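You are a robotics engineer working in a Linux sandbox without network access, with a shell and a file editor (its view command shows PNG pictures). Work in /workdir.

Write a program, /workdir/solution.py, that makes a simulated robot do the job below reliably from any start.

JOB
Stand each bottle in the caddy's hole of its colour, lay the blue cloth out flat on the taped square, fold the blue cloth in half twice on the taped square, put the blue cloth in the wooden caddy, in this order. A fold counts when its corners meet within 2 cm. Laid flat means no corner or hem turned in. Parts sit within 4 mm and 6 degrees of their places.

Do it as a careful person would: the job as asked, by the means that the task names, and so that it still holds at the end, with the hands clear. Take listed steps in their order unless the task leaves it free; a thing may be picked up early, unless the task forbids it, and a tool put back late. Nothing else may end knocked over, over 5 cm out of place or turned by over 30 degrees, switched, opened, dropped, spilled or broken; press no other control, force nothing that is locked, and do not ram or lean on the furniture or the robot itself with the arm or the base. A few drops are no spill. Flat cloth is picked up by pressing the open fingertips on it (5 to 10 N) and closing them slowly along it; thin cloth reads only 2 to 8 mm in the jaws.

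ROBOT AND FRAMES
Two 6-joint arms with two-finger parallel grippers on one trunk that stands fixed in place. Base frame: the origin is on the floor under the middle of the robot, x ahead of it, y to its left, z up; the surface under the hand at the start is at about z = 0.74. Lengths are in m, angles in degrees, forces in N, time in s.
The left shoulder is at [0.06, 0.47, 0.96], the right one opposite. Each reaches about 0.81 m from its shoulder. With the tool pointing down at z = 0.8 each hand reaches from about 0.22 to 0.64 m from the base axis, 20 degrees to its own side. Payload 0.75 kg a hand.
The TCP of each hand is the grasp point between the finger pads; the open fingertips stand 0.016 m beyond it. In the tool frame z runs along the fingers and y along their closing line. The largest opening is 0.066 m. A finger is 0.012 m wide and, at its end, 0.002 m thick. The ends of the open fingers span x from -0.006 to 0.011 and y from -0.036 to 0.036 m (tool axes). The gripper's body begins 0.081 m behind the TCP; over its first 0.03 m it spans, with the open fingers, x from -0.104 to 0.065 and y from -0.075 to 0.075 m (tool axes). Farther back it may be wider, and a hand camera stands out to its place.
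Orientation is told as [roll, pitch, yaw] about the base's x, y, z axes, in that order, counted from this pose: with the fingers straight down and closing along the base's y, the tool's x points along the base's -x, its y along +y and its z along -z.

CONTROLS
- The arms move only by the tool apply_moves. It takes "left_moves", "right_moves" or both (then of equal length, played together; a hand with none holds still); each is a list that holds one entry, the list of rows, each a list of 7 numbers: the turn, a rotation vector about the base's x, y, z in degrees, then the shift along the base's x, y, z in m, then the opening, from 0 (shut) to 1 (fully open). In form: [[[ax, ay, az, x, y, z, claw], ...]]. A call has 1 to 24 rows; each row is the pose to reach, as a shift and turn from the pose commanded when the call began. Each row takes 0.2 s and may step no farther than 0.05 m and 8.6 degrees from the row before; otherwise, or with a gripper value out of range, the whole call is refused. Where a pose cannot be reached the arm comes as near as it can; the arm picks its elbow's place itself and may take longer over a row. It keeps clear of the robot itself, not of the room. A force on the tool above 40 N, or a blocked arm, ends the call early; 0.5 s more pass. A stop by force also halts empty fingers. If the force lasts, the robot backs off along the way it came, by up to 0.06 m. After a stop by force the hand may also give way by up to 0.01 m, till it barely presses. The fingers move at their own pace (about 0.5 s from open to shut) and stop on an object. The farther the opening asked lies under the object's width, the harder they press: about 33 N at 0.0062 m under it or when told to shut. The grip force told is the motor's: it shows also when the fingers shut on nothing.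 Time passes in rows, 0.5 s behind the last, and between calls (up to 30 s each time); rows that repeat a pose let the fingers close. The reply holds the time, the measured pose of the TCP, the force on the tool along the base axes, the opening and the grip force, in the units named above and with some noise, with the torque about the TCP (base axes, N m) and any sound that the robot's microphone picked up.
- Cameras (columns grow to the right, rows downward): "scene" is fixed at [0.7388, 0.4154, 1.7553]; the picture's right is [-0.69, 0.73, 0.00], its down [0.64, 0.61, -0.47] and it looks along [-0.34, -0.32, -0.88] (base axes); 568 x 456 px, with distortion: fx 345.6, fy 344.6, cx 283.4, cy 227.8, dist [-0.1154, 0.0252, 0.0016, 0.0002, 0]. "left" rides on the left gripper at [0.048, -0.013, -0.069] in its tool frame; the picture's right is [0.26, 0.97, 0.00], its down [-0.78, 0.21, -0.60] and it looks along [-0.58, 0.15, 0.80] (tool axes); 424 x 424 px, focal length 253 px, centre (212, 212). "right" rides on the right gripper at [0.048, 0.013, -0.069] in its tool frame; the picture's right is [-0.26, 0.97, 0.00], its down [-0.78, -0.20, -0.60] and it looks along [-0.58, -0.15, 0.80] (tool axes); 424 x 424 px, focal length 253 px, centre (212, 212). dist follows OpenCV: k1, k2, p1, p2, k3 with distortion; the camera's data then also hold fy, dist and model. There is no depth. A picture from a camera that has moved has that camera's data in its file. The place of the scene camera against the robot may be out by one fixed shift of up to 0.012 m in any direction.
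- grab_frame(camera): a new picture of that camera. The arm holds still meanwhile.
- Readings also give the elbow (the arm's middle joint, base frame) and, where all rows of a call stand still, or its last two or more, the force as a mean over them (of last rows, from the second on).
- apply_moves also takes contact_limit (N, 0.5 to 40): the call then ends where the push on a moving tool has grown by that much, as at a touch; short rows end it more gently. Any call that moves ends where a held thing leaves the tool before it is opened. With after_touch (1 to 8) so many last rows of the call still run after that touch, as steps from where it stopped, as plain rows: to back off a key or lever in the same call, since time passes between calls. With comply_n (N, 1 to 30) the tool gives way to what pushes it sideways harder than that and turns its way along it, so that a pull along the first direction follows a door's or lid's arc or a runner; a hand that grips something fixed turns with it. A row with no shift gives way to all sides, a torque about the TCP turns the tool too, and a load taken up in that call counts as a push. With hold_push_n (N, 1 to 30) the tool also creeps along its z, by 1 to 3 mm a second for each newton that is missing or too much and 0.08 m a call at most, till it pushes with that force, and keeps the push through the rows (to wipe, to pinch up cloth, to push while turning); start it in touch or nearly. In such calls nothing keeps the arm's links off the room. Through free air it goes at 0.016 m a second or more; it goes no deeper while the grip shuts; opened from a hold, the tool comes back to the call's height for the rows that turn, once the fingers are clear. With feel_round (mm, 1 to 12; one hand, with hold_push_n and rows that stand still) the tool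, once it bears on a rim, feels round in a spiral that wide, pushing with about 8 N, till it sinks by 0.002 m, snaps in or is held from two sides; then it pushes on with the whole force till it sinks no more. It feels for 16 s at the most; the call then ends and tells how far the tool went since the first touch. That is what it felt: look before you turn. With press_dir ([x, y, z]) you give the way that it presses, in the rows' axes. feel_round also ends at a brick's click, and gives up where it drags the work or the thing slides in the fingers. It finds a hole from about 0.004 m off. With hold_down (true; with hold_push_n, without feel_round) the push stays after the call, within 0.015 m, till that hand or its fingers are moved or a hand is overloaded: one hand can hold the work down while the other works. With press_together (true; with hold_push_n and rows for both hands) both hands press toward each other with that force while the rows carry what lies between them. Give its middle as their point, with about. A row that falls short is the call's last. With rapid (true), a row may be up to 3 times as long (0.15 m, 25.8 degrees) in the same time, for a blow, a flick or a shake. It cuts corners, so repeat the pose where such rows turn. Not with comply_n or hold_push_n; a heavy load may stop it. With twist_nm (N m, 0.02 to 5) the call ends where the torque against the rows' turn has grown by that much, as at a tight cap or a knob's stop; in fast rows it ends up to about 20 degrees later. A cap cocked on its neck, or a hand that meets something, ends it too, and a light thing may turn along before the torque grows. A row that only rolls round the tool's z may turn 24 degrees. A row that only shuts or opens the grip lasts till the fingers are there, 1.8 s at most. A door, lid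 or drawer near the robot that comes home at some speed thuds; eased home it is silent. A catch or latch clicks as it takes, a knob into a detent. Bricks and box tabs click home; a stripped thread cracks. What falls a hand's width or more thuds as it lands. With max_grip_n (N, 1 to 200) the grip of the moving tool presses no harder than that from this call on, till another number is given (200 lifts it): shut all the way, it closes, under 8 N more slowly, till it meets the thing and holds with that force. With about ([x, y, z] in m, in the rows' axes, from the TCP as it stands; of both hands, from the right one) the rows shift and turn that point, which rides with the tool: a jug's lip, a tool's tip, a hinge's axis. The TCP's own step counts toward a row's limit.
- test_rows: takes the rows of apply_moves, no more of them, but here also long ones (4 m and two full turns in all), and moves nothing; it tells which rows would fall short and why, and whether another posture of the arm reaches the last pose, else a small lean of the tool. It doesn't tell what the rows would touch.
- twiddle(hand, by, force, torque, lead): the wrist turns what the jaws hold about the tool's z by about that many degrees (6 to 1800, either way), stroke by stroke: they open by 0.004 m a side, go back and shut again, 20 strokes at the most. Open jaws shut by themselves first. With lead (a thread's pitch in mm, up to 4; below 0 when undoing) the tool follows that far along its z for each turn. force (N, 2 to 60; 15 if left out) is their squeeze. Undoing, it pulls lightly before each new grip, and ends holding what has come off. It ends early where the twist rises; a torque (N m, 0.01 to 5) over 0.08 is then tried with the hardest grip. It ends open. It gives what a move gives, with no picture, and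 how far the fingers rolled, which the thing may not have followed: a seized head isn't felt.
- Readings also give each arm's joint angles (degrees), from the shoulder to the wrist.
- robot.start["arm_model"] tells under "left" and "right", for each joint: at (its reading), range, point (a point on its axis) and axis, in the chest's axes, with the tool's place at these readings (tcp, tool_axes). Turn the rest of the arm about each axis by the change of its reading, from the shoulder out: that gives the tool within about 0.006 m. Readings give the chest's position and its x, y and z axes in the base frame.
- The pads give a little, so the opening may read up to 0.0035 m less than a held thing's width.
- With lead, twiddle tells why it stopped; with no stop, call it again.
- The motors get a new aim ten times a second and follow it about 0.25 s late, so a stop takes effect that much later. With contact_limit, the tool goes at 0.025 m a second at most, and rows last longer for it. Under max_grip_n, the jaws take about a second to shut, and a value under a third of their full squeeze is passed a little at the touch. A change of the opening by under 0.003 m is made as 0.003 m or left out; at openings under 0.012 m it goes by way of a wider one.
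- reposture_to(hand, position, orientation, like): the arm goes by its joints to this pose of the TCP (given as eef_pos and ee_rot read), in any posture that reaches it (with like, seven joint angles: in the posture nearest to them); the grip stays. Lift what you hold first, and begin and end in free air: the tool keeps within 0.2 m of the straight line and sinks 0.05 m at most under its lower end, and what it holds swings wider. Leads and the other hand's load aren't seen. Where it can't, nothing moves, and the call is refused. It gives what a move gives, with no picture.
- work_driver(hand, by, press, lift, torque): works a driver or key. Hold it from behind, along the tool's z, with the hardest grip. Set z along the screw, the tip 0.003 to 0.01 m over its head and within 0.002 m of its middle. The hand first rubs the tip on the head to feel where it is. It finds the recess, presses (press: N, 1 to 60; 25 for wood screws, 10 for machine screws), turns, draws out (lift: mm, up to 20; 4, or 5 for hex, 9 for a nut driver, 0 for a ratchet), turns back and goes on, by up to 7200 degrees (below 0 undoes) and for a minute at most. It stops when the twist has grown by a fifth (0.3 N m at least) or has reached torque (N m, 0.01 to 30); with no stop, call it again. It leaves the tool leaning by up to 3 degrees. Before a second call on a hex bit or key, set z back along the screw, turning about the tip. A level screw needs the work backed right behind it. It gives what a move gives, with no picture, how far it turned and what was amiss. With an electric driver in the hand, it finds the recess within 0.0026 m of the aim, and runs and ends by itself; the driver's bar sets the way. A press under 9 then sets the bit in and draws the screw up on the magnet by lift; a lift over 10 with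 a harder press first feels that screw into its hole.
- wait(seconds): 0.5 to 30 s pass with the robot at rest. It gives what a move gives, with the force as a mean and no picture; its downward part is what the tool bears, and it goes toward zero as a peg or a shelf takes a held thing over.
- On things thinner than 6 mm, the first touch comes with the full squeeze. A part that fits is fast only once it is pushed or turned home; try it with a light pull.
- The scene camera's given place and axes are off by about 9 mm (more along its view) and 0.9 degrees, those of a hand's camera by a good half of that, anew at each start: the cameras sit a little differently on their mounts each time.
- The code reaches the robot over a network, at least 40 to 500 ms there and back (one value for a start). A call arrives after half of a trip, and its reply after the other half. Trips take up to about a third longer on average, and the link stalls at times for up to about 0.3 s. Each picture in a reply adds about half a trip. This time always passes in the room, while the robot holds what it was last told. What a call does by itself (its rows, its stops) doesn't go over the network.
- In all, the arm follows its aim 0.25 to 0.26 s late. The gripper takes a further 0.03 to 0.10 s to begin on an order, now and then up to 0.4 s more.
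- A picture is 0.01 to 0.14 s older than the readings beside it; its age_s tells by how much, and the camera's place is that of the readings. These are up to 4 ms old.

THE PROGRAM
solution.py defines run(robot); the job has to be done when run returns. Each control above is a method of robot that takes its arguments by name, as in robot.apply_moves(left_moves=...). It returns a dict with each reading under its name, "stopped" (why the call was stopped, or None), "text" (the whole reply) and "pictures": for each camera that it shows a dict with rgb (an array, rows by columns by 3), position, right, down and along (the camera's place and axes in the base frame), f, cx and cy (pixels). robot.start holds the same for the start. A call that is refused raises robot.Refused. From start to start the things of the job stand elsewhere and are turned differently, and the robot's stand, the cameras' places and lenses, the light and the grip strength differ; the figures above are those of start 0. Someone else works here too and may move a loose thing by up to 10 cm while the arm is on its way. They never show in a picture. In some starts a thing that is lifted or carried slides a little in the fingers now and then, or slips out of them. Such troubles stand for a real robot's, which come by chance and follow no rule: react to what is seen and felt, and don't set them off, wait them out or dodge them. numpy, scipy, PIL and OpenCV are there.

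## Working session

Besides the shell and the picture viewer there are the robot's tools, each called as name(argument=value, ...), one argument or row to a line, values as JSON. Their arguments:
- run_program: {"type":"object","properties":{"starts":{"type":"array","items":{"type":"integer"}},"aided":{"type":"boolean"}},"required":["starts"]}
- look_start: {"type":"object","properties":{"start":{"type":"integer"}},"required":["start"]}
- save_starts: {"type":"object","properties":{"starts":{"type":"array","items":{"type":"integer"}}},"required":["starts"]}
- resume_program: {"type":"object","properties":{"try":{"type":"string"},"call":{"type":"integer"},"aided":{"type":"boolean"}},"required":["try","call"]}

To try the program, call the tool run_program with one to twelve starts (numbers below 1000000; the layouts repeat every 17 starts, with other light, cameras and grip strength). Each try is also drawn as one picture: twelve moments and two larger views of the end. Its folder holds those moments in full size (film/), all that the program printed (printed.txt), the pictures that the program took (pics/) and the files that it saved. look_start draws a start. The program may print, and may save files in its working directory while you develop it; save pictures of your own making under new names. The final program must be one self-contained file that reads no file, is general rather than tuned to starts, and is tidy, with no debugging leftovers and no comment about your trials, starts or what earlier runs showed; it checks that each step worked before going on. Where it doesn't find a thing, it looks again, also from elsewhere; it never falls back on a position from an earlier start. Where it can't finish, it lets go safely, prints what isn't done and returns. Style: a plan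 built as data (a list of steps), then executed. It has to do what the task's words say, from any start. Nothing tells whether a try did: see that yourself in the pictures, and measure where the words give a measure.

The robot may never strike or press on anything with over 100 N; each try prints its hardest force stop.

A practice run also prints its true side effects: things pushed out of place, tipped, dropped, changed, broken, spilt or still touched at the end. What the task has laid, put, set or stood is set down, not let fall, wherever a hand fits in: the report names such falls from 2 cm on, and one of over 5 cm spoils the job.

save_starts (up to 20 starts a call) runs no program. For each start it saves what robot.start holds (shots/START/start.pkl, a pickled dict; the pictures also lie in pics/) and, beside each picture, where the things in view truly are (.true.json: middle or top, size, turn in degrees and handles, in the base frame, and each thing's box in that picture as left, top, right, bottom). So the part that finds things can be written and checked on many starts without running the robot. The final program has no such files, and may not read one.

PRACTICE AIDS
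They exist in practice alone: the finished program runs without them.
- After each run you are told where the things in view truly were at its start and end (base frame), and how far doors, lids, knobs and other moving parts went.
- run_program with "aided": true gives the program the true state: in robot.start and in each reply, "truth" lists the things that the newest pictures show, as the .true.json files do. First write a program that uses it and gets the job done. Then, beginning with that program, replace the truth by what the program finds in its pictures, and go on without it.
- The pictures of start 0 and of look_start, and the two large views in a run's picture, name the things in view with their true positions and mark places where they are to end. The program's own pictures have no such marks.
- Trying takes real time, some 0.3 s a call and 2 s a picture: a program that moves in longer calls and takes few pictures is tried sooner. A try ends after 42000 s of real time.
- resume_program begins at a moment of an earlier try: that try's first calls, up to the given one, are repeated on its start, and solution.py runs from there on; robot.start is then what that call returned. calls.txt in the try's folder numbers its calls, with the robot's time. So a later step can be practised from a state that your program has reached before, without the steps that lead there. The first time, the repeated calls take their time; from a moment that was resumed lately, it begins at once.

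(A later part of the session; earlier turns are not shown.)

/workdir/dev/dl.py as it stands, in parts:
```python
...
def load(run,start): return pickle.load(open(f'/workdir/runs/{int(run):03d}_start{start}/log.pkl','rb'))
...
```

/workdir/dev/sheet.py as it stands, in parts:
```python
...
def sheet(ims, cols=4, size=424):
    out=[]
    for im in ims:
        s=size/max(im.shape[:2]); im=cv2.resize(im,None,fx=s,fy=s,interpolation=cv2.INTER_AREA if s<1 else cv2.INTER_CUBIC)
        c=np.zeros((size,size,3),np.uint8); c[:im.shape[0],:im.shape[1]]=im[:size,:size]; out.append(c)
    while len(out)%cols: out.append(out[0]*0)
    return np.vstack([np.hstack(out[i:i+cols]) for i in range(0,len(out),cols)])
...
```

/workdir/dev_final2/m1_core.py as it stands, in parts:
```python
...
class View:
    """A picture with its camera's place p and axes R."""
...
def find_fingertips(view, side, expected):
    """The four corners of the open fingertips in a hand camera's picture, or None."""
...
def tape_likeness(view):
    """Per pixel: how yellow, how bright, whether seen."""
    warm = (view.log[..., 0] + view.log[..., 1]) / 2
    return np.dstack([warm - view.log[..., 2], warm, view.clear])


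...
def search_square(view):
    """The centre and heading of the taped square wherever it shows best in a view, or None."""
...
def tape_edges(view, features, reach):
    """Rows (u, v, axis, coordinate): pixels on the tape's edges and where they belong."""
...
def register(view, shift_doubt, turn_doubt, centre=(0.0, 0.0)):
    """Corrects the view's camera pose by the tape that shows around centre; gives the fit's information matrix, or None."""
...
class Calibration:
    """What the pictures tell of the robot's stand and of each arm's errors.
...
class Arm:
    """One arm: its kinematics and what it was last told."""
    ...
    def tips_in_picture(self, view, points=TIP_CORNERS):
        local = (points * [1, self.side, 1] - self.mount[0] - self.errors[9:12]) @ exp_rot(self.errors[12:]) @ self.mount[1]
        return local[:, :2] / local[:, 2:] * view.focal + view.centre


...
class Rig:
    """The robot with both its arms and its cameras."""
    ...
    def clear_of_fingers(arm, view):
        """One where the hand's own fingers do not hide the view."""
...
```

```bash
cd /workdir/dev; sed -n 200,480p m1_core.py
```

```text
def crossing(a, b):
    point = np.cross(a, b)
    return point[:2] / (point[2] if abs(point[2]) > 1e-9 else 1e-9)


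def find_fingertips(view, side, expected):
    """The four corners of the open fingertips in a hand camera's picture, or None."""
    grey = view.log.mean(2)
    corners = []
    for finger, edge_headings in enumerate(((174, 118), (29, 78))):
        first, second = expected[2 * finger:2 * finger + 2]
        before, after = (along(h) * [side, 1] * 40 for h in edge_headings)
        outline = np.array([first + before, first, second, second + after])
        ways = unit(np.diff(outline, axis=0))
        outward = ways[:, ::-1] * [1, -1] * side * (1 - 2 * finger)
        shares = np.linspace(0.2, 0.8, 12)[:, None]
        spots = outline[:-1, None] + np.diff(outline, axis=0)[:, None] * shares
        shifts = np.stack(np.meshgrid(*[np.arange(-40, 41, 1.5)] * 2), -1).reshape(-1, 1, 1, 2)
        contrast = (read_pixels(grey, spots + shifts + 3 * outward[:, None])
                    - read_pixels(grey, spots + shifts - 3 * outward[:, None]))
        score = np.clip(contrast, -0.6, 0.6).mean((1, 2))
        if score.max() < 0.25:
            return None
        spots = spots + shifts[score.argmax()]
        offsets = np.arange(-5, 5.1, 0.4)
        across = read_pixels(np.exp(grey), spots[:, :, None] + offsets[:, None] * outward[:, None, None])
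        edges = spots + edge_offsets(across, offsets)[0][..., None] * outward[:, None]
        lines = [fit_line(edge) for edge in edges]
        corners += [crossing(lines[0], lines[1]), crossing(lines[1], lines[2])]
    return np.array(corners)


def tape_likeness(view):
    """Per pixel: how yellow, how bright, whether seen."""
    warm = (view.log[..., 0] + view.log[..., 1]) / 2
    return np.dstack([warm - view.log[..., 2], warm, view.clear])


def band_score(middle, one_side, other_side):
    """Above 0.4 where a band is brighter and yellower than the like ground on both its sides."""
    rise = np.minimum(middle - one_side, middle - other_side)
    unlike = np.abs(one_side - other_side)
    score = np.minimum(rise[..., 0] / 0.15, rise[..., 1] / 0.2) - unlike[..., 1] - 2 * unlike[..., 0]
    return np.where(np.minimum(one_side[..., 2], other_side[..., 2]) > 0.99, score, -1.0)


def square_sides(step):
    """For each side of the square: the axis across it, its sign, and points along its middle."""
    for axis in (0, 1):
        for sign in (-1, 1):
            run = np.arange(0.025 - SQUARE_HALF[1 - axis], SQUARE_HALF[1 - axis] - 0.024, step)
            points = np.zeros((len(run), 2))
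            points[:, axis], points[:, 1 - axis] = sign * SQUARE_HALF[axis], run
            yield axis, sign, points


def search_square(view):
    """The centre and heading of the taped square wherever it shows best in a view, or None."""
    cell = 0.004
    xs, ys = np.arange(-0.36, 0.9, cell), np.arange(-0.5, 0.5, cell)
    plan = cv2.blur(view.sample(tape_likeness(view), at(np.stack(np.meshgrid(xs, ys, indexing="ij"), -1))), (2, 2))
    bands = [band_score(plan, np.roll(plan, 5, a), np.roll(plan, -5, a)) > 0.4 for a in (0, 1)]
    bands = [cv2.GaussianBlur(b.astype(np.float32), (0, 0), 2) for b in bands]
    best = (0.35, None)
    for yaw in np.arange(-24, 25, 2.0):
        votes = 0
        for axis, _, points in square_sides(0.02):
            shifts = np.round(points @ [along(yaw), along(yaw + 90)] / cell).astype(int)
            votes = votes + np.sqrt(np.mean([np.roll(bands[axis], -s, (0, 1)) for s in shifts], 0)) / 4
        i, j = np.unravel_index(votes.argmax(), votes.shape)
        if votes[i, j] > best[0]:
            best = (votes[i, j], (np.array([xs[i], ys[j]]), yaw))
    return best[1]


def tape_edges(view, features, reach):
    """Rows (u, v, axis, coordinate): pixels on the tape's edges and where they belong."""
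    offsets = np.arange(-reach - TAPE, reach + TAPE, 0.001)
    width, flank = 20, 16
    rows = []
    for axis, sign, points in square_sides(0.008):
        across = np.eye(2)[axis]
        strips = view.sample(features, at(points[:, None] + offsets[:, None] * across))
        ground = uniform_filter1d(strips, 6, axis=1)
        score = band_score(uniform_filter1d(strips, 12, axis=1), np.roll(ground, flank, 1), np.roll(ground, -flank, 1))
        score[:, :width] = score[:, -width:] = -1
        for i in np.flatnonzero(score.max(1) > 0.4):
            for edge in (-1, 1):
                span = score[i].argmax() + edge * np.arange(flank, 2, -1)
                offset = edge_offsets(strips[i, span, :2].sum(1), offsets[span])[0]
                pixel = view.project(at(points[i] + offset * across))
                rows.append([*pixel, axis, sign * SQUARE_HALF[axis] + edge * TAPE / 2])
    return np.array(rows).reshape(-1, 4)


def register(view, shift_doubt, turn_doubt, centre=(0.0, 0.0)):
    """Corrects the view's camera pose by the tape that shows around centre; gives the fit's information matrix, or None."""
    p, R = view.p, view.R
    features = tape_likeness(view)
    doubt, rough = np.repeat([shift_doubt, turn_doubt], 3), turn_doubt > 0.03
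    change = -np.r_[centre, np.zeros(4)]
    view.p = p + change[:3]
    stages = ((0.05, 0.008), (0.025, 0.003), (0.008, 0.001))

    def misfit(x, rows, scale):
        view.p, view.R = p + x[:3], exp_rot(x[3:]) @ R
        errors = view.hit(rows[:, :2])[np.arange(len(rows)), rows[:, 2].astype(int)] - rows[:, 3]
        return np.r_[errors, x / doubt * scale]

    for reach, scale in stages[0 if rough else 1:]:
        rows = tape_edges(view, features, reach)
        if len(rows) < 30:
            view.p, view.R = p, R
            return None
        fit = least_squares(misfit, change, loss="cauchy", f_scale=scale, args=(rows, scale))
        change = fit.x
        good = np.abs(misfit(change, rows, scale)[:-6]) < 0.002
    sides = np.bincount((2 * rows[good, 2] + (rows[good, 3] > 0)).astype(int))
    if good.mean() < 0.8 or (rough and (sides > 10).sum() < 3):
        view.p, view.R = p, R
        return None
    slopes = fit.jac[:-6][good] / 0.0015
    return slopes.T @ slopes


# ---------------------------------------------------------------- arms

class Calibration:
    """What the pictures tell of the robot's stand and of each arm's errors.

    Positions in this program are told from the middle of the taped square, x away from the robot.
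    """

    # Joint offsets (6), a shift of the whole arm (3), shift (3) and turn (3) of the camera on its mount.
    ARM_DOUBT = np.r_[np.radians([1.2, 0.6, 0.8, 3.0, 2.5, 2.5]), 0.005, 0.005, 0.003, [0.004] * 3, [0.006] * 3]

    def __init__(self):
        doubt = np.r_[self.ARM_DOUBT, self.ARM_DOUBT, 0.04, 0.04, 0.07]
        self.errors, self.evidence, self.information = np.zeros(33), np.zeros(33), np.diag(doubt ** -2.0)
        self.rough_stand = np.zeros(3)

    def stand(self):
        """The place and axes of the robot's base."""
        x, y, yaw = self.rough_stand + self.errors[30:]
        return np.array([x, y, 0.0]), exp_rot(yaw * UP)

    def state(self):
        return self.errors, self.evidence, self.information

    def take(self, misfit, weight):
        """Takes in a measurement whose misfit depends on the errors."""
        evidence, information = self.evidence, self.information
        for _ in range(3):
            errors, base = self.errors, misfit()
            slopes = []
            for step in np.eye(33) * 1e-5:
                self.errors = errors + step
                slopes.append((misfit() - base) / 1e-5)
            slopes = np.array(slopes)
            self.information = information + slopes @ weight @ slopes.T
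            self.evidence = evidence + slopes @ weight @ (errors @ slopes - base)
            self.errors = np.linalg.solve(self.information, self.evidence)


class Arm:
    """One arm: its kinematics and what it was last told."""

    def __init__(self, name, start, calibration):
        self.name, self.side, self.calibration = name, SIDE[name], calibration
        self.share = slice(0, 15) if name == "left" else slice(15, 30)
        model = start["arm_model"][name]
        origin, axes = np.array(start["chest position"]), np.array(start["chest axes"])
        self.zero = np.array(model["at"])[JOINTS]
        self.limits = np.array(model["range"], float)[JOINTS].T
        self.limits[0, 2] = LEAST_BEND
        self.pivots = origin + np.array(model["point"])[JOINTS] @ axes
        self.axes = unit(np.array(model["axis"])[JOINTS] @ axes)
        self.home = (origin + np.array(model["tcp"]) @ axes,
                     Rotation.from_matrix((np.array(model["tool_axes"]) @ axes).T).as_matrix())
        self.wrist = -TIP - UP * ((self.home[0] - self.pivots[4]) @ self.home[1][:, 2])
        self.mount_known, self.calibrations = False, 0
        self.q = self.zero.copy()
        self.read(start)
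        view = View(start["pictures"][name])
        p, R = self.forward(self.q)[:2]
        self.mount = ((view.p - p) @ R, R.T @ view.R)
        self.claw = min(1.0, self.opening / JAW)
        self.resume()

    @property
    def errors(self):
        return self.calibration.errors[self.share]

    @property
    def shoulder(self):
        origin, axes = self.calibration.stand()
        return origin + axes @ (self.pivots[1] + self.errors[6:9])

    def forward(self, q):
        """The TCP's place, axes and Jacobian as the motors tell them."""
        turns = exp_rot(self.axes * np.radians(q - self.zero)[:, None])
        R, shift, pivots, axes = np.eye(3), np.zeros(3), [], []
        for turn, pivot, axis in zip(turns, self.pivots, self.axes):
            pivots.append(R @ pivot + shift)
            axes.append(R @ axis)
            R = R @ turn
            shift = pivots[-1] - R @ pivot
        p = R @ self.home[0] + shift
        return p, R @ self.home[1], np.vstack([np.cross(axes, p - np.array(pivots)).T, np.array(axes).T])

    def inverse(self, p, R, q):
        """Joint angles near q for that TCP pose, and by how much they miss it."""
        weight = np.array([1, 1, 1, 0.2, 0.2, 0.2])
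        for _ in range(40):
            p_now, R_now, jacobian = self.forward(q)
            miss = np.r_[p - p_now, log_rot(R @ R_now.T)] * weight
            if np.linalg.norm(miss) < 1e-4:
                break
            jacobian = jacobian * weight[:, None]
            step = np.degrees(np.linalg.solve(jacobian.T @ jacobian + 2e-5 * np.eye(6), jacobian.T @ miss))
            q = np.clip(q + step * min(1.0, 15 / np.abs(step).max()), *self.limits)
        return q, float(np.linalg.norm(miss))

    def true_tcp(self, q):
        p, R = self.forward(q + np.degrees(self.errors[:6]))[:2]
        origin, axes = self.calibration.stand()
        return origin + axes @ (p + self.errors[6:9]), axes @ R

    def pose(self, q=None):
        """Where the fingertips truly are."""
        p, R = self.true_tcp(self.q if q is None else q)
        return p + R @ TIP, R

    def solve(self, p, R, q=None):
        """The motor readings (near q) that bring the fingertips to that pose, and by how much they miss it."""
        facing, offsets = self.facing(p), np.degrees(self.errors[:6])
        usual = np.array([-self.side * facing, 30, 75, 0, 70, self.side * wrap(swing_and_yaw(R)[1] - facing)])
        origin, axes = self.calibration.stand()
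        goal = (p - R @ TIP - origin) @ axes - self.errors[6:9], axes.T @ R
        best = self.inverse(*goal, usual if q is None else q + offsets)
        if q is not None and best[1] > 0.003:
            best = min(best, self.inverse(*goal, usual), key=lambda found: found[1])
        return best[0] - offsets, best[1]

    def overreach(self, p, R):
        return dist(p + R @ self.wrist, self.shoulder) - SPAN

    def eased(self, p, R):
        """The axes R, tilted outward just as far as the arm's length needs."""
        across = np.r_[along(self.facing(p) - 90), 0]

        def excess(angle):
            return self.overreach(p, exp_rot(across * angle) @ R)

        if excess(0.0) <= 0:
            return R
        return exp_rot(across * (brentq(excess, 0.0, 1.0, xtol=1e-4) if excess(1.0) < 0 else 1.0)) @ R

    def facing(self, p):
        return heading(np.asarray(p)[:2] - self.shoulder[:2])

    def yaw_of(self, p, R):
        """The hand's heading, counted so that it never passes the wrist's end."""
        return self.facing(p) + wrap(swing_and_yaw(R)[1] - self.facing(p))

    def reaches(self, p, R):
        """Whether the pose is reached clear of the joints' ends and of the stretched postures."""
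        if self.overreach(p, R) > -0.004:
            return False
        q, miss = self.solve(p, R)
        margin = np.array([5, 4, 4, 5, 4, 10])
        return miss < 0.001 and q[4] > 12 and (q > self.limits[0] + margin).all() and (q < self.limits[1] - margin).all()

    def read(self, reply):
        turn = Rotation.from_euler("xyz", reply[self.name + "_ee_rot"], degrees=True).as_matrix()
        rounded = np.array(reply[self.name + "_joint angles"])[JOINTS]
        q = self.inverse(np.array(reply[self.name + "_eef_pos"]), turn @ POINTING_DOWN, rounded)[0]
        self.q = q if np.abs(q - rounded).max() < 1.0 else rounded
        self.opening, self.grip = reply[self.name + "_opening"], reply[self.name + "_grip_force"]
        self.force = np.array(reply[self.name + "_force"])
```

```bash
cd /workdir/dev; sed -n 480,735p m1_core.py
```

```text
    def resume(self):
        """Takes the present posture as the one that was asked for."""
        self.wanted, self.drag, self.push = self.q.copy(), np.zeros(6), np.zeros(3)
        self.told = self.forward(self.q + SAG)[:2]
        self.aim = self.pose()

    def order(self, p, R, push):
        """The TCP pose to command for a fingertip pose, allowing for sag, friction and a push."""
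        q = self.solve(p, self.eased(p, R), self.wanted)[0]
        self.drag = np.clip(self.drag + (q - self.wanted) / 0.08, -1, 1)
        self.wanted, self.aim, self.push = q, (p, R), push
        give = self.forward(q)[2][:3].T @ push / STIFFNESS
        return self.forward(np.clip(q + SAG + FRICTION * self.drag + give, *(self.limits + [[0.5], [-0.5]])))[:2]

    def learn_offset(self):
        """In free air, what the arm is off by shows where its command truly lies."""
        found = self.wanted + 0.9 * (self.q - self.wanted)
        (p, R), (p_wanted, R_wanted) = self.forward(found)[:2], self.forward(self.wanted)[:2]
        self.told, self.wanted = (self.told[0] + p - p_wanted, R @ R_wanted.T @ self.told[1]), found

    def camera(self):
        p, R = self.true_tcp(self.q)
        return p + R @ (self.mount[0] + self.errors[9:12]), R @ exp_rot(self.errors[12:]) @ self.mount[1]

    def tips_in_picture(self, view, points=TIP_CORNERS):
        local = (points * [1, self.side, 1] - self.mount[0] - self.errors[9:12]) @ exp_rot(self.errors[12:]) @ self.mount[1]
        return local[:, :2] / local[:, 2:] * view.focal + view.centre


def between(a, b, shares, turn=None):
    """Waypoints (p, R, claw, push) on the straight way from a to b; the hand turns the short way or by turn."""
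    (swing, yaw), (last_swing, last_yaw) = swing_and_yaw(a[1]), swing_and_yaw(b[1])
    turn = wrap(last_yaw - yaw) if turn is None else turn
    return [(a[0] + (b[0] - a[0]) * s, exp_rot(swing + (last_swing - swing) * s) @ tool(yaw + turn * s),
             a[2] + (b[2] - a[2]) * s, a[3] + (b[3] - a[3]) * s) for s in shares]


def to(p=None, R=None, claw=None, press=0.0):
    """A goal for one hand; what is left out stays as it is. press: its push on the table, in N."""
    return None if p is None else np.asarray(p, float), R, claw, -press * UP


def leg(step=0.042, rows=1, **goals):
    """A straight stretch for the named hands, in at least that many rows of at most that step."""
    return goals, step, rows


def resting(hand):
    return to([-0.12, SIDE[hand] * 0.42, TABLE + 0.32], tool(-SIDE[hand] * 45), 1.0)


class Rig:
    """The robot with both its arms and its cameras."""

    def __init__(self, robot):
        self.robot = robot
        self.calibration = Calibration()
        self.arms = {hand: Arm(hand, robot.start, self.calibration) for hand in HANDS}
        self.square_found, self.moves, self.time = False, 0, 0.0

    def route(self, legs):
        hands = [hand for hand in HANDS if any(hand in goals for goals, _, _ in legs)]
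        now = {h: (*self.arms[h].aim, self.arms[h].claw, self.arms[h].push) for h in hands}
        paths = {h: [] for h in hands}
        for goals, step, rows in legs:
            ends = {h: tuple(old if new is None else new for old, new in zip(now[h], goals.get(h, now[h])))
                    for h in hands}
            turns = {h: self.arms[h].yaw_of(*ends[h][:2]) - self.arms[h].yaw_of(*now[h][:2]) for h in hands}
            for h in hands:
                angle = max(abs(turns[h]), turn_between(ends[h][1], now[h][1]))
                rows = max(rows, dist(ends[h][0], now[h][0]) / step, angle / 7.4)
            rows = int(np.ceil(rows))
            for h in hands:
                paths[h] += between(now[h], ends[h], np.arange(1, rows + 1) / rows, turns[h])
            now = ends
        return paths

    def commands(self, paths):
        """Rows {hand: (p, R, claw, 0)} of commanded poses, none farther apart than a row may step."""
        rows = [{h: (*self.arms[h].told, self.arms[h].claw, 0) for h in paths}]
        for waypoints in zip(*paths.values()):
            last = rows[-1]
            row = {h: (*self.arms[h].order(p, R, push), claw, 0) for h, (p, R, claw, push) in zip(paths, waypoints)}
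            parts = max(max(dist(row[h][0], last[h][0]) / 0.0495, turn_between(row[h][1], last[h][1]) / 8.55) for h in row)
            parts = max(1, int(np.ceil(parts)))
            pieces = {h: between(last[h], row[h], np.arange(1, parts + 1) / parts) for h in row}
            rows += [{h: pieces[h][k] for h in row} for k in range(parts)]
        return rows[1:]

    def move(self, *legs, free=True, **options):
        """Plays the legs. free: the hands end in free air."""
        self.follow(self.route(legs), free, **options)

    def follow(self, paths, free, **options):
        rows = self.commands(paths)
        self.moves += 1
        for first in range(0, len(rows), 24):
            part = rows[first:first + 24]
            moves = {}
            for hand in paths:
                p0, R0 = self.arms[hand].told
                moves[hand + "_moves"] = [[[*np.degrees(log_rot(R @ R0.T)).tolist(), *(p - p0).tolist(),
                                            float(np.clip(claw, 0, 1))] for p, R, claw, _ in (row[hand] for row in part)]]
            reply = self.robot.apply_moves(**moves, **options)
            self.time = reply["t"]
            for arm in self.arms.values():
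                arm.read(reply)
            for hand in paths:
                p, R, self.arms[hand].claw, _ = part[-1][hand]
                self.arms[hand].told = (p, R)
            if reply["stopped"] or "out of reach" in reply["text"]:
                for hand in paths:
                    self.arms[hand].resume()
                raise Stopped(reply["stopped"] or "a pose is out of reach")
        for hand in paths:
            if free and not self.arms[hand].push.any():
                self.arms[hand].learn_offset()

    def come_anew(self, **goals):
        """Comes down on the goals from a little above, so that the joints' friction acts as it did before."""
        aside = {}
        for hand, (p, R, _, _) in goals.items():
            arm = self.arms[hand]
            aside[hand] = to(*arm.pose(arm.solve(p + 0.009 * UP, arm.eased(p, R), arm.wanted)[0] + SLACK))
        self.move(leg(rows=2, **aside), leg(rows=2, **goals))

    def settle(self, hands, tolerance=0.002, upright=0.003):
        """Works off what the hands still miss their aim by."""
        for _ in range(3):
            misses = {h: self.arms[h].pose()[0] - self.arms[h].aim[0] for h in hands}
            say("      settle", {h: np.round(m * 1000, 1).tolist() for h, m in misses.items()})  #dev
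            off = [h for h, miss in misses.items() if np.hypot(*miss[:2]) > tolerance or abs(miss[2]) > upright]
            if not off:
                return
            self.come_anew(**{h: to(*self.arms[h].aim) for h in off})

    def press(self, forces):
        """Presses the fingertips down from just over the table; gives for each hand the push to ask for."""
        asked = dict(forces)
        for _ in range(4):
            self.move(leg(rows=2, **{h: to(press=asked[h]) for h in forces}), leg(**{h: to(press=asked[h]) for h in forces}))
            lacking = {h: force + FRICTION_FORCE - self.arms[h].force[2] for h, force in forces.items()}
            say("press", asked, {h: (self.arms[h].force.tolist(), round(self.arms[h].pose()[0][2] - TABLE, 4)) for h in forces})  #dev
            if all(-5 < lack < 2 for lack in lacking.values()):
                break
            asked = {h: float(np.clip(asked[h] + 0.8 * lacking[h], 1, force + 11)) for h, force in forces.items()}
        return asked

    def rest(self):
        """Lifts both hands and takes them aside."""
        if self.square_found:
            self.move(leg(**{h: to(at(arm.aim[0], max(0.2, arm.aim[0][2] - TABLE))) for h, arm in self.arms.items()}),
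                      leg(**{hand: resting(hand) for hand in HANDS}))

    def is_resting(self):
        return all(dist(arm.pose()[0], resting(hand)[0]) < 0.05 for hand, arm in self.arms.items())

    def look(self, camera):
        """A new picture, its camera's pose corrected as well as is known."""
        view = View(self.robot.grab_frame(camera=camera)["pictures"][camera])
        if camera == "scene":
            origin, axes = self.calibration.stand()
            view.p, view.R = origin + axes @ view.p, axes @ view.R
            if self.square_found:
                register(view, 0.03, 0.04)
            return view
        arm = self.arms[camera]
        if not arm.mount_known and arm.opening > JAW - 0.001:
            self.calibrate_mount(arm, view)
        view.clear = self.clear_of_fingers(arm, view)
        view.p, view.R = arm.camera()
        if self.square_found:
            arm.calibrations += self.calibrate_arm(arm, view)
        view.tool = arm.pose()  #dev
        return view

    def find_square(self, camera):
        """Looks for the taped square, from whose middle all positions are told from then on."""
        found = search_square(self.look(camera))
        if found:
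            centre, yaw = found
            self.calibration.rough_stand = np.array([-centre @ along(yaw), -centre @ along(yaw + 90), -np.radians(yaw)])
            self.square_found = True
            for arm in self.arms.values():
                arm.aim = arm.pose(arm.wanted)
        return self.square_found

    def get_bearings(self):
        """Finds the taped square and calibrates both arms on it."""
        for hand in HANDS:
            self.look(hand)
        if not self.square_found and not any(self.find_square(camera) for camera in ("scene", *HANDS)):
            self.move(leg(**{hand: to([0.3, SIDE[hand] * 0.25, TABLE + 0.35], tool(-SIDE[hand] * 70), 1.0) for hand in HANDS}))
            raise Trouble("the taped square is not to be seen")
        for place, height, yaw, lean in (((-0.08, 0.21), 0.35, -90, 10), ((0.0, 0.2), 0.24, -90, 0), ((-0.12, 0.16), 0.25, -20, 0)):
            self.move(leg(**{h: to(at(np.array(place) * [1, SIDE[h]], height), tool(SIDE[h] * yaw, lean), 1.0) for h in HANDS}),
                      leg(left=to(), right=to()))
            for hand in HANDS:
                self.look(hand)
        say("calibrated", [(a.calibrations, a.mount_known) for a in self.arms.values()], self.calibration.stand()[0])  #dev
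        self.move(leg(left=resting("left")))

    def has_bearings(self):
        return all(arm.calibrations > 0 for arm in self.arms.values())

    def calibrate_mount(self, arm, view):
        """The open fingertips in the picture tell how the camera sits on the hand."""
        tips = find_fingertips(view, arm.side, arm.tips_in_picture(view))
        if tips is None:
            return
        fit, before = self.calibration, self.calibration.state()
        fit.take(lambda: (arm.tips_in_picture(view) - tips).ravel(), np.eye(8))
        arm.mount_known = np.abs(arm.tips_in_picture(view) - tips).max() < 2.5
        if not arm.mount_known:
            fit.errors, fit.evidence, fit.information = before

    def calibrate_arm(self, arm, view):
        """The tape in the picture tells where the hand truly is; gives whether it showed well enough."""
        doubt = np.diag(np.linalg.inv(self.calibration.information))[arm.share]
        if doubt[3:5].sum() < np.radians(1.5) ** 2:
            information = register(view, 0.004, 0.012)
        else:
            centre, _ = search_square(view) or ((0.0, 0.0), 0)
            information = register(view, 0.02, 0.08, centre)
        if information is None:
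            return False
        scatter = np.diag(np.repeat([0.0007, 0.002], 3) ** 2)

        def misfit():
            p, R = arm.camera()
            return np.r_[p - view.p, log_rot(R @ view.R.T)]

        self.calibration.take(misfit, information @ np.linalg.inv(np.eye(6) + scatter @ information))
        trust = np.linalg.inv(scatter)
        change = np.linalg.solve(information + trust, trust @ misfit())
        view.p, view.R = view.p + change[:3], exp_rot(change[3:]) @ view.R
        return True

    @staticmethod
    def clear_of_fingers(arm, view):
        """One where the hand's own fingers do not hide the view."""
        clear = np.ones(view.rgb.shape[:2], np.float32)
        for sign in (-1, 1):
            inner = arm.opening / 2 - 0.001
            section = [(0.011, 0.003, 0.017), (-0.003, 0.003, 0.017), (0.021, 0.022, -0.024), (-0.016, 0.02, -0.06)]
            points = np.array([[x, sign * (inner + y), z] for x, thick, z in section for y in (0, thick)]
                              + [[0.024, sign * (inner + 0.05), -0.03], [-0.016, sign * (inner + 0.05), -0.06]])
            hull = cv2.convexHull(np.round(arm.tips_in_picture(view, points)).astype(np.int32))
            cv2.fillConvexPoly(clear, hull, 0)
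        return clear
```

View /workdir/runs/058_start218/film.png

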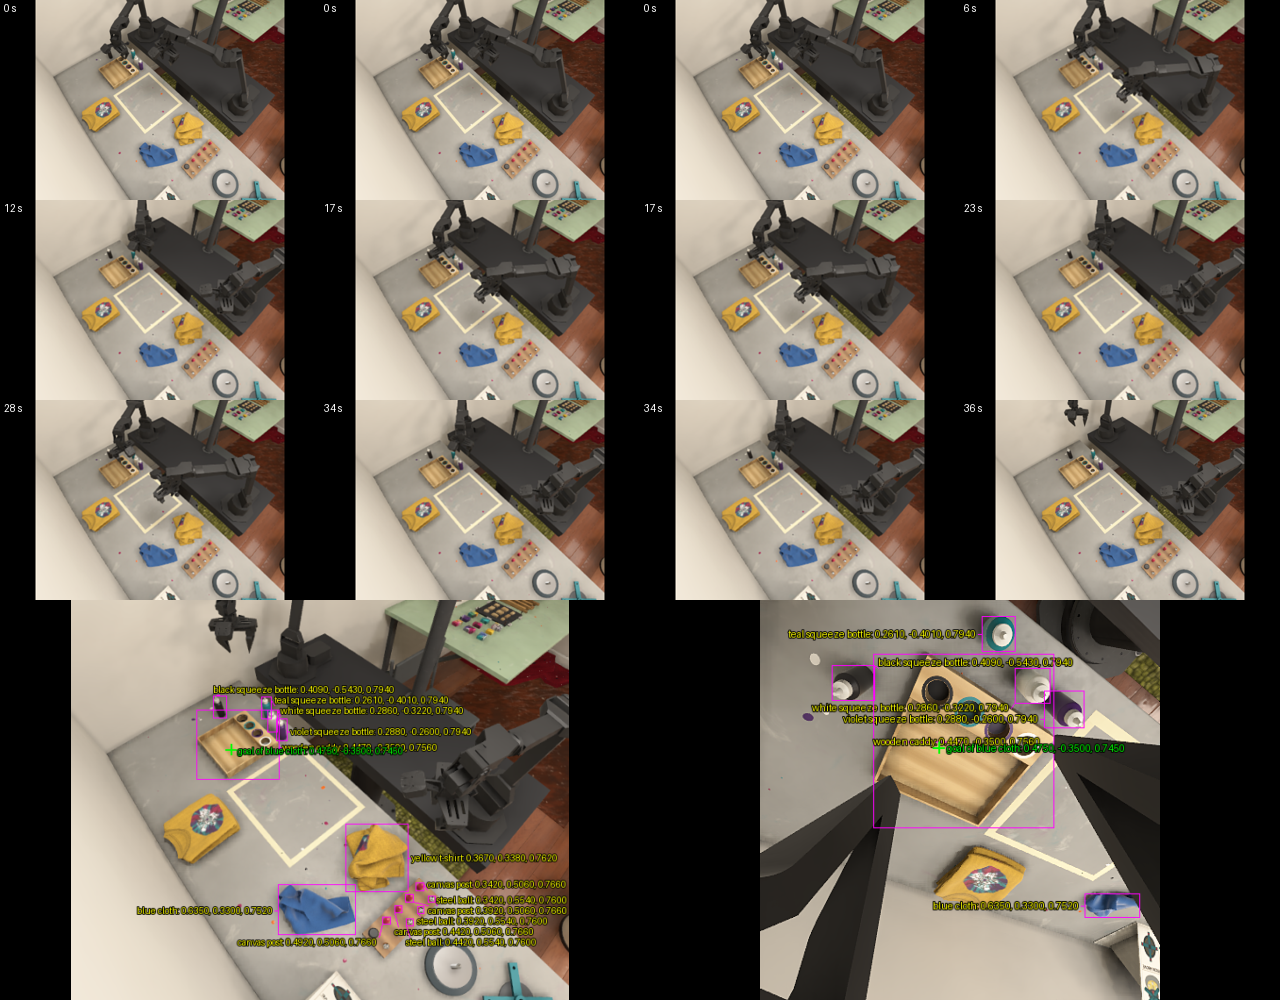

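```bash
cd /workdir/dev; python3 - <<'E'
import numpy as np, cv2, glob
from scipy.spatial.distance import pdist
C={217:[[0.545,-0.272,0.746],[0.539,-0.275,0.749],[0.541,-0.278,0.758],[0.55,-0.283,0.746]],
219:[[0.548,-0.274,0.746],[0.54,-0.271,0.759],[0.539,-0.267,0.752],[0.542,-0.268,0.752]],
220:[[0.551,-0.274,0.749],[0.55,-0.272,0.75],[0.55,-0.279,0.752],[0.553,-0.282,0.746]],
221:[[0.544,-0.269,0.751],[0.54,-0.268,0.754],[0.543,-0.272,0.76],[0.548,-0.28,0.75]],
222:[[0.546,-0.274,0.746],[0.539,-0.27,0.753],[0.54,-0.263,0.751],[0.539,-0.267,0.75]],
223:[[0.538,-0.269,0.752],[0.544,-0.276,0.746],[0.543,-0.271,0.748],[0.534,-0.266,0.748]],
224:[[0.554,-0.28,0.755],[0.556,-0.281,0.746],[0.554,-0.275,0.746],[0.554,-0.274,0.75]],
226:[[0.549,-0.276,0.76],[0.551,-0.28,0.749],[0.548,-0.274,0.751],[0.548,-0.271,0.755]],
227:[[0.541,-0.275,0.749],[0.539,-0.275,0.757],[0.542,-0.279,0.759],[0.546,-0.284,0.746]],
228:[[0.543,-0.274,0.756],[0.549,-0.279,0.746],[0.547,-0.271,0.747],[0.541,-0.268,0.752]]}
print({k:round(pdist(v).max()*1000,1) for k,v in C.items()})
fs=sorted(glob.glob('../runs/058_start218/pics/*.png'))[3:12]
ims=[]
for f in fs:
    im=cv2.resize(cv2.imread(f),(424,424)); cv2.putText(im,f.split('/')[-1],(4,20),0,0.6,(0,0,255),2); ims.append(im)
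cv2.imwrite('../tmp/sheet.png',np.vstack([np.hstack(ims[i:i+3]) for i in (0,3,6)]))
E
cat ../runs/058_start218/pics/005_left.json; ls ../runs/058_start218/pics | tail -5; ls ../shots | wc -l
```

```text
{217: np.float64(15.8), 219: np.float64(15.6), 220: np.float64(11.2), 221: np.float64(15.0), 222: np.float64(13.5), 223: np.float64(14.3), 224: np.float64(10.3), 226: np.float64(11.9), 227: np.float64(15.8), 228: np.float64(14.9)}
{"position": [0.3313, 0.2675, 1.1671], "right": [0.9668, 0.2519, -0.0434], "down": [0.2042, -0.6588, 0.7241], "along": [0.1538, -0.7089, -0.6883], "f": 253.2, "cx": 212.0, "cy": 212.0, "age_s": 0.023}038_right.png
040_left.json
040_left.png
041_right.json
041_right.png
17
```

View /workdir/tmp/sheet.png

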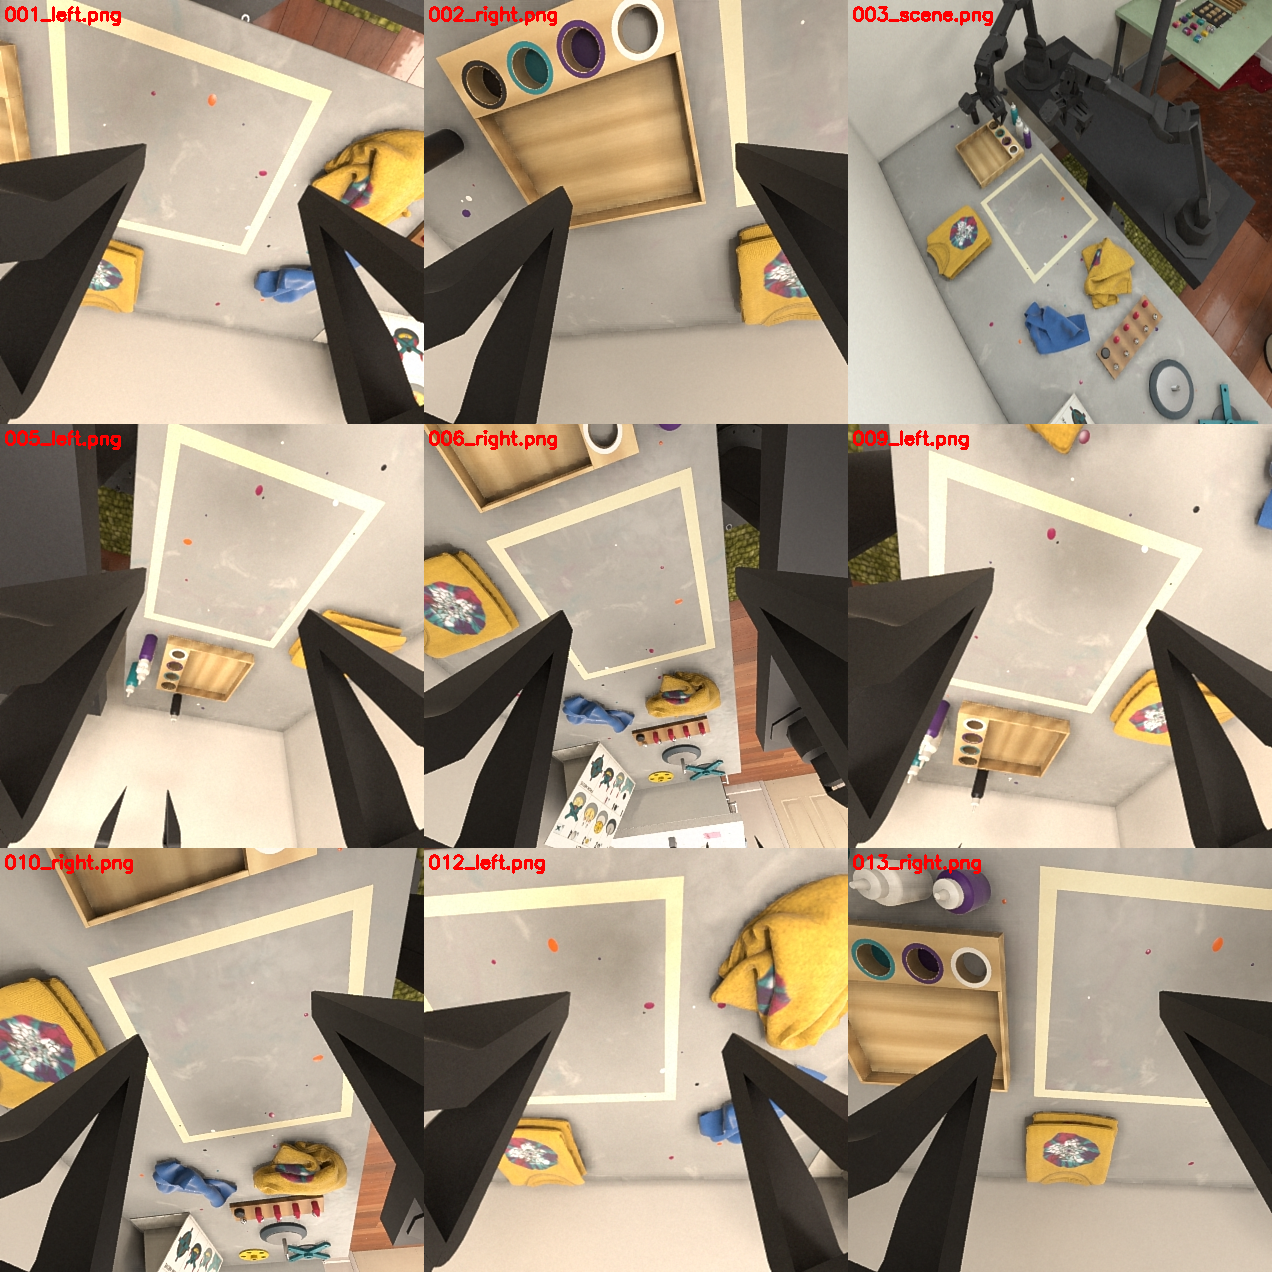

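save_starts(
  starts=[218,225],
)

```text
shots/218: start.pkl, pics/000_scene.true.json, pics/000_right.true.json, pics/000_left.true.json
shots/225: start.pkl, pics/000_scene.true.json, pics/000_right.true.json, pics/000_left.true.json
```

```bash
cd /workdir/dev; cat > t134.py <<'E'
from dl import *
import json
from PIL import Image
def pic(f):
    d=json.load(open(f[:-4]+'.json')); d['rgb']=np.array(Image.open(f).convert('RGB')); return d
if __name__=='__main__':
  start=pickle.load(open('/workdir/shots/218/start.pkl','rb'))
  for f in sorted(glob.glob('/workdir/runs/058_start218/pics/*.png'))[3:18]:
    if 'scene' in f: continue
    v=View(pic(f)); v.p=v.p-[0.432,0,0]; hand='left' if 'left' in f else 'right'
    arm=Arm(hand,start,Calibration()); v.clear=Rig.clear_of_fingers(arm,v)
    tips=find_fingertips(v,arm.side,arm.tips_in_picture(v))
    found=search_square(v); c=found[0] if found else (0,0)
    info=register(v,0.02,0.08,c)
    rows=tape_edges(v,tape_likeness(v),0.025)
    print(f[-13:],'tips',tips is not None,'found',found,'reg',info is not None,'rows',len(rows),'grey',np.exp(v.grey).round(), 'sat',(v.rgb.max(2)>=254).mean().round(2))
  im=pic('/workdir/runs/058_start218/pics/005_left.png')['rgb']
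  print(im[40:75:2,300].tolist()); print(im[100,140:175:2].tolist()); print(im[200:225,215].tolist())
E
python3 t134.py
```

```text
/001_left.png tips True found None reg False rows 96 grey [218. 203. 183.] sat 0.08
002_right.png tips True found None reg False rows 4 grey [177. 166. 152.] sat 0.02
/005_left.png tips True found None reg False rows 30 grey [228. 213. 193.] sat 0.15
006_right.png tips True found (array([-0.004,  0.048]), np.float64(4.0)) reg True rows 230 grey [194. 182. 168.] sat 0.03
/009_left.png tips True found None reg False rows 28 grey [232. 216. 196.] sat 0.1
010_right.png tips True found (array([0.004, 0.032]), np.float64(0.0)) reg True rows 182 grey [197. 186. 171.] sat 0.05
/012_left.png tips True found None reg False rows 52 grey [219. 203. 185.] sat 0.1
013_right.png tips True found (array([0.  , 0.04]), np.float64(0.0)) reg True rows 180 grey [186. 175. 161.] sat 0.0
/016_left.png tips True found None reg False rows 0 grey [231. 214. 196.] sat 0.12
017_right.png tips True found (array([-0.004,  0.04 ]), np.float64(2.0)) reg True rows 146 grey [198. 187. 172.] sat 0.03
/019_left.png tips True found None reg False rows 38 grey [223. 207. 188.] sat 0.12
020_right.png tips True found (array([0.   , 0.044]), np.float64(4.0)) reg True rows 242 grey [185. 174. 160.] sat 0.0
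/023_left.png tips True found None reg False rows 28 grey [231. 215. 196.] sat 0.1
024_right.png tips True found (array([0.004, 0.028]), np.float64(0.0)) reg True rows 202 grey [192. 181. 166.] sat 0.02
[[214, 198, 180], [214, 197, 180], [209, 192, 173], [241, 230, 197], [255, 252, 213], [255, 255, 215], [254, 255, 214], [255, 255, 215], [255, 255, 218], [255, 254, 215], [252, 253, 214], [255, 255, 222], [209, 193, 171], [212, 197, 179], [209, 195, 176], [211, 194, 177], [210, 194, 175], [211, 194, 175]]
[[226, 210, 190], [226, 211, 193], [229, 213, 193], [226, 209, 190], [223, 208, 187], [219, 204, 184], [224, 208, 189], [220, 205, 183], [255, 255, 231], [255, 255, 236], [255, 254, 228], [253, 252, 227], [255, 255, 232], [255, 255, 229], [217, 201, 179], [218, 202, 182], [216, 202, 182], [219, 200, 184]]
[[220, 204, 186], [223, 205, 186], [220, 203, 182], [221, 208, 181], [254, 244, 213], [255, 255, 225], [255, 255, 226], [254, 253, 224], [255, 253, 224], [255, 254, 225], [231, 218, 191], [217, 202, 179], [218, 203, 181], [217, 200, 180], [215, 199, 181], [207, 191, 174], [197, 183, 165], [188, 175, 156], [185, 172, 153], [179, 166, 146], [175, 154, 129], [180, 149, 113], [202, 163, 115], [196, 156, 101], [203, 162, 106]]
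```

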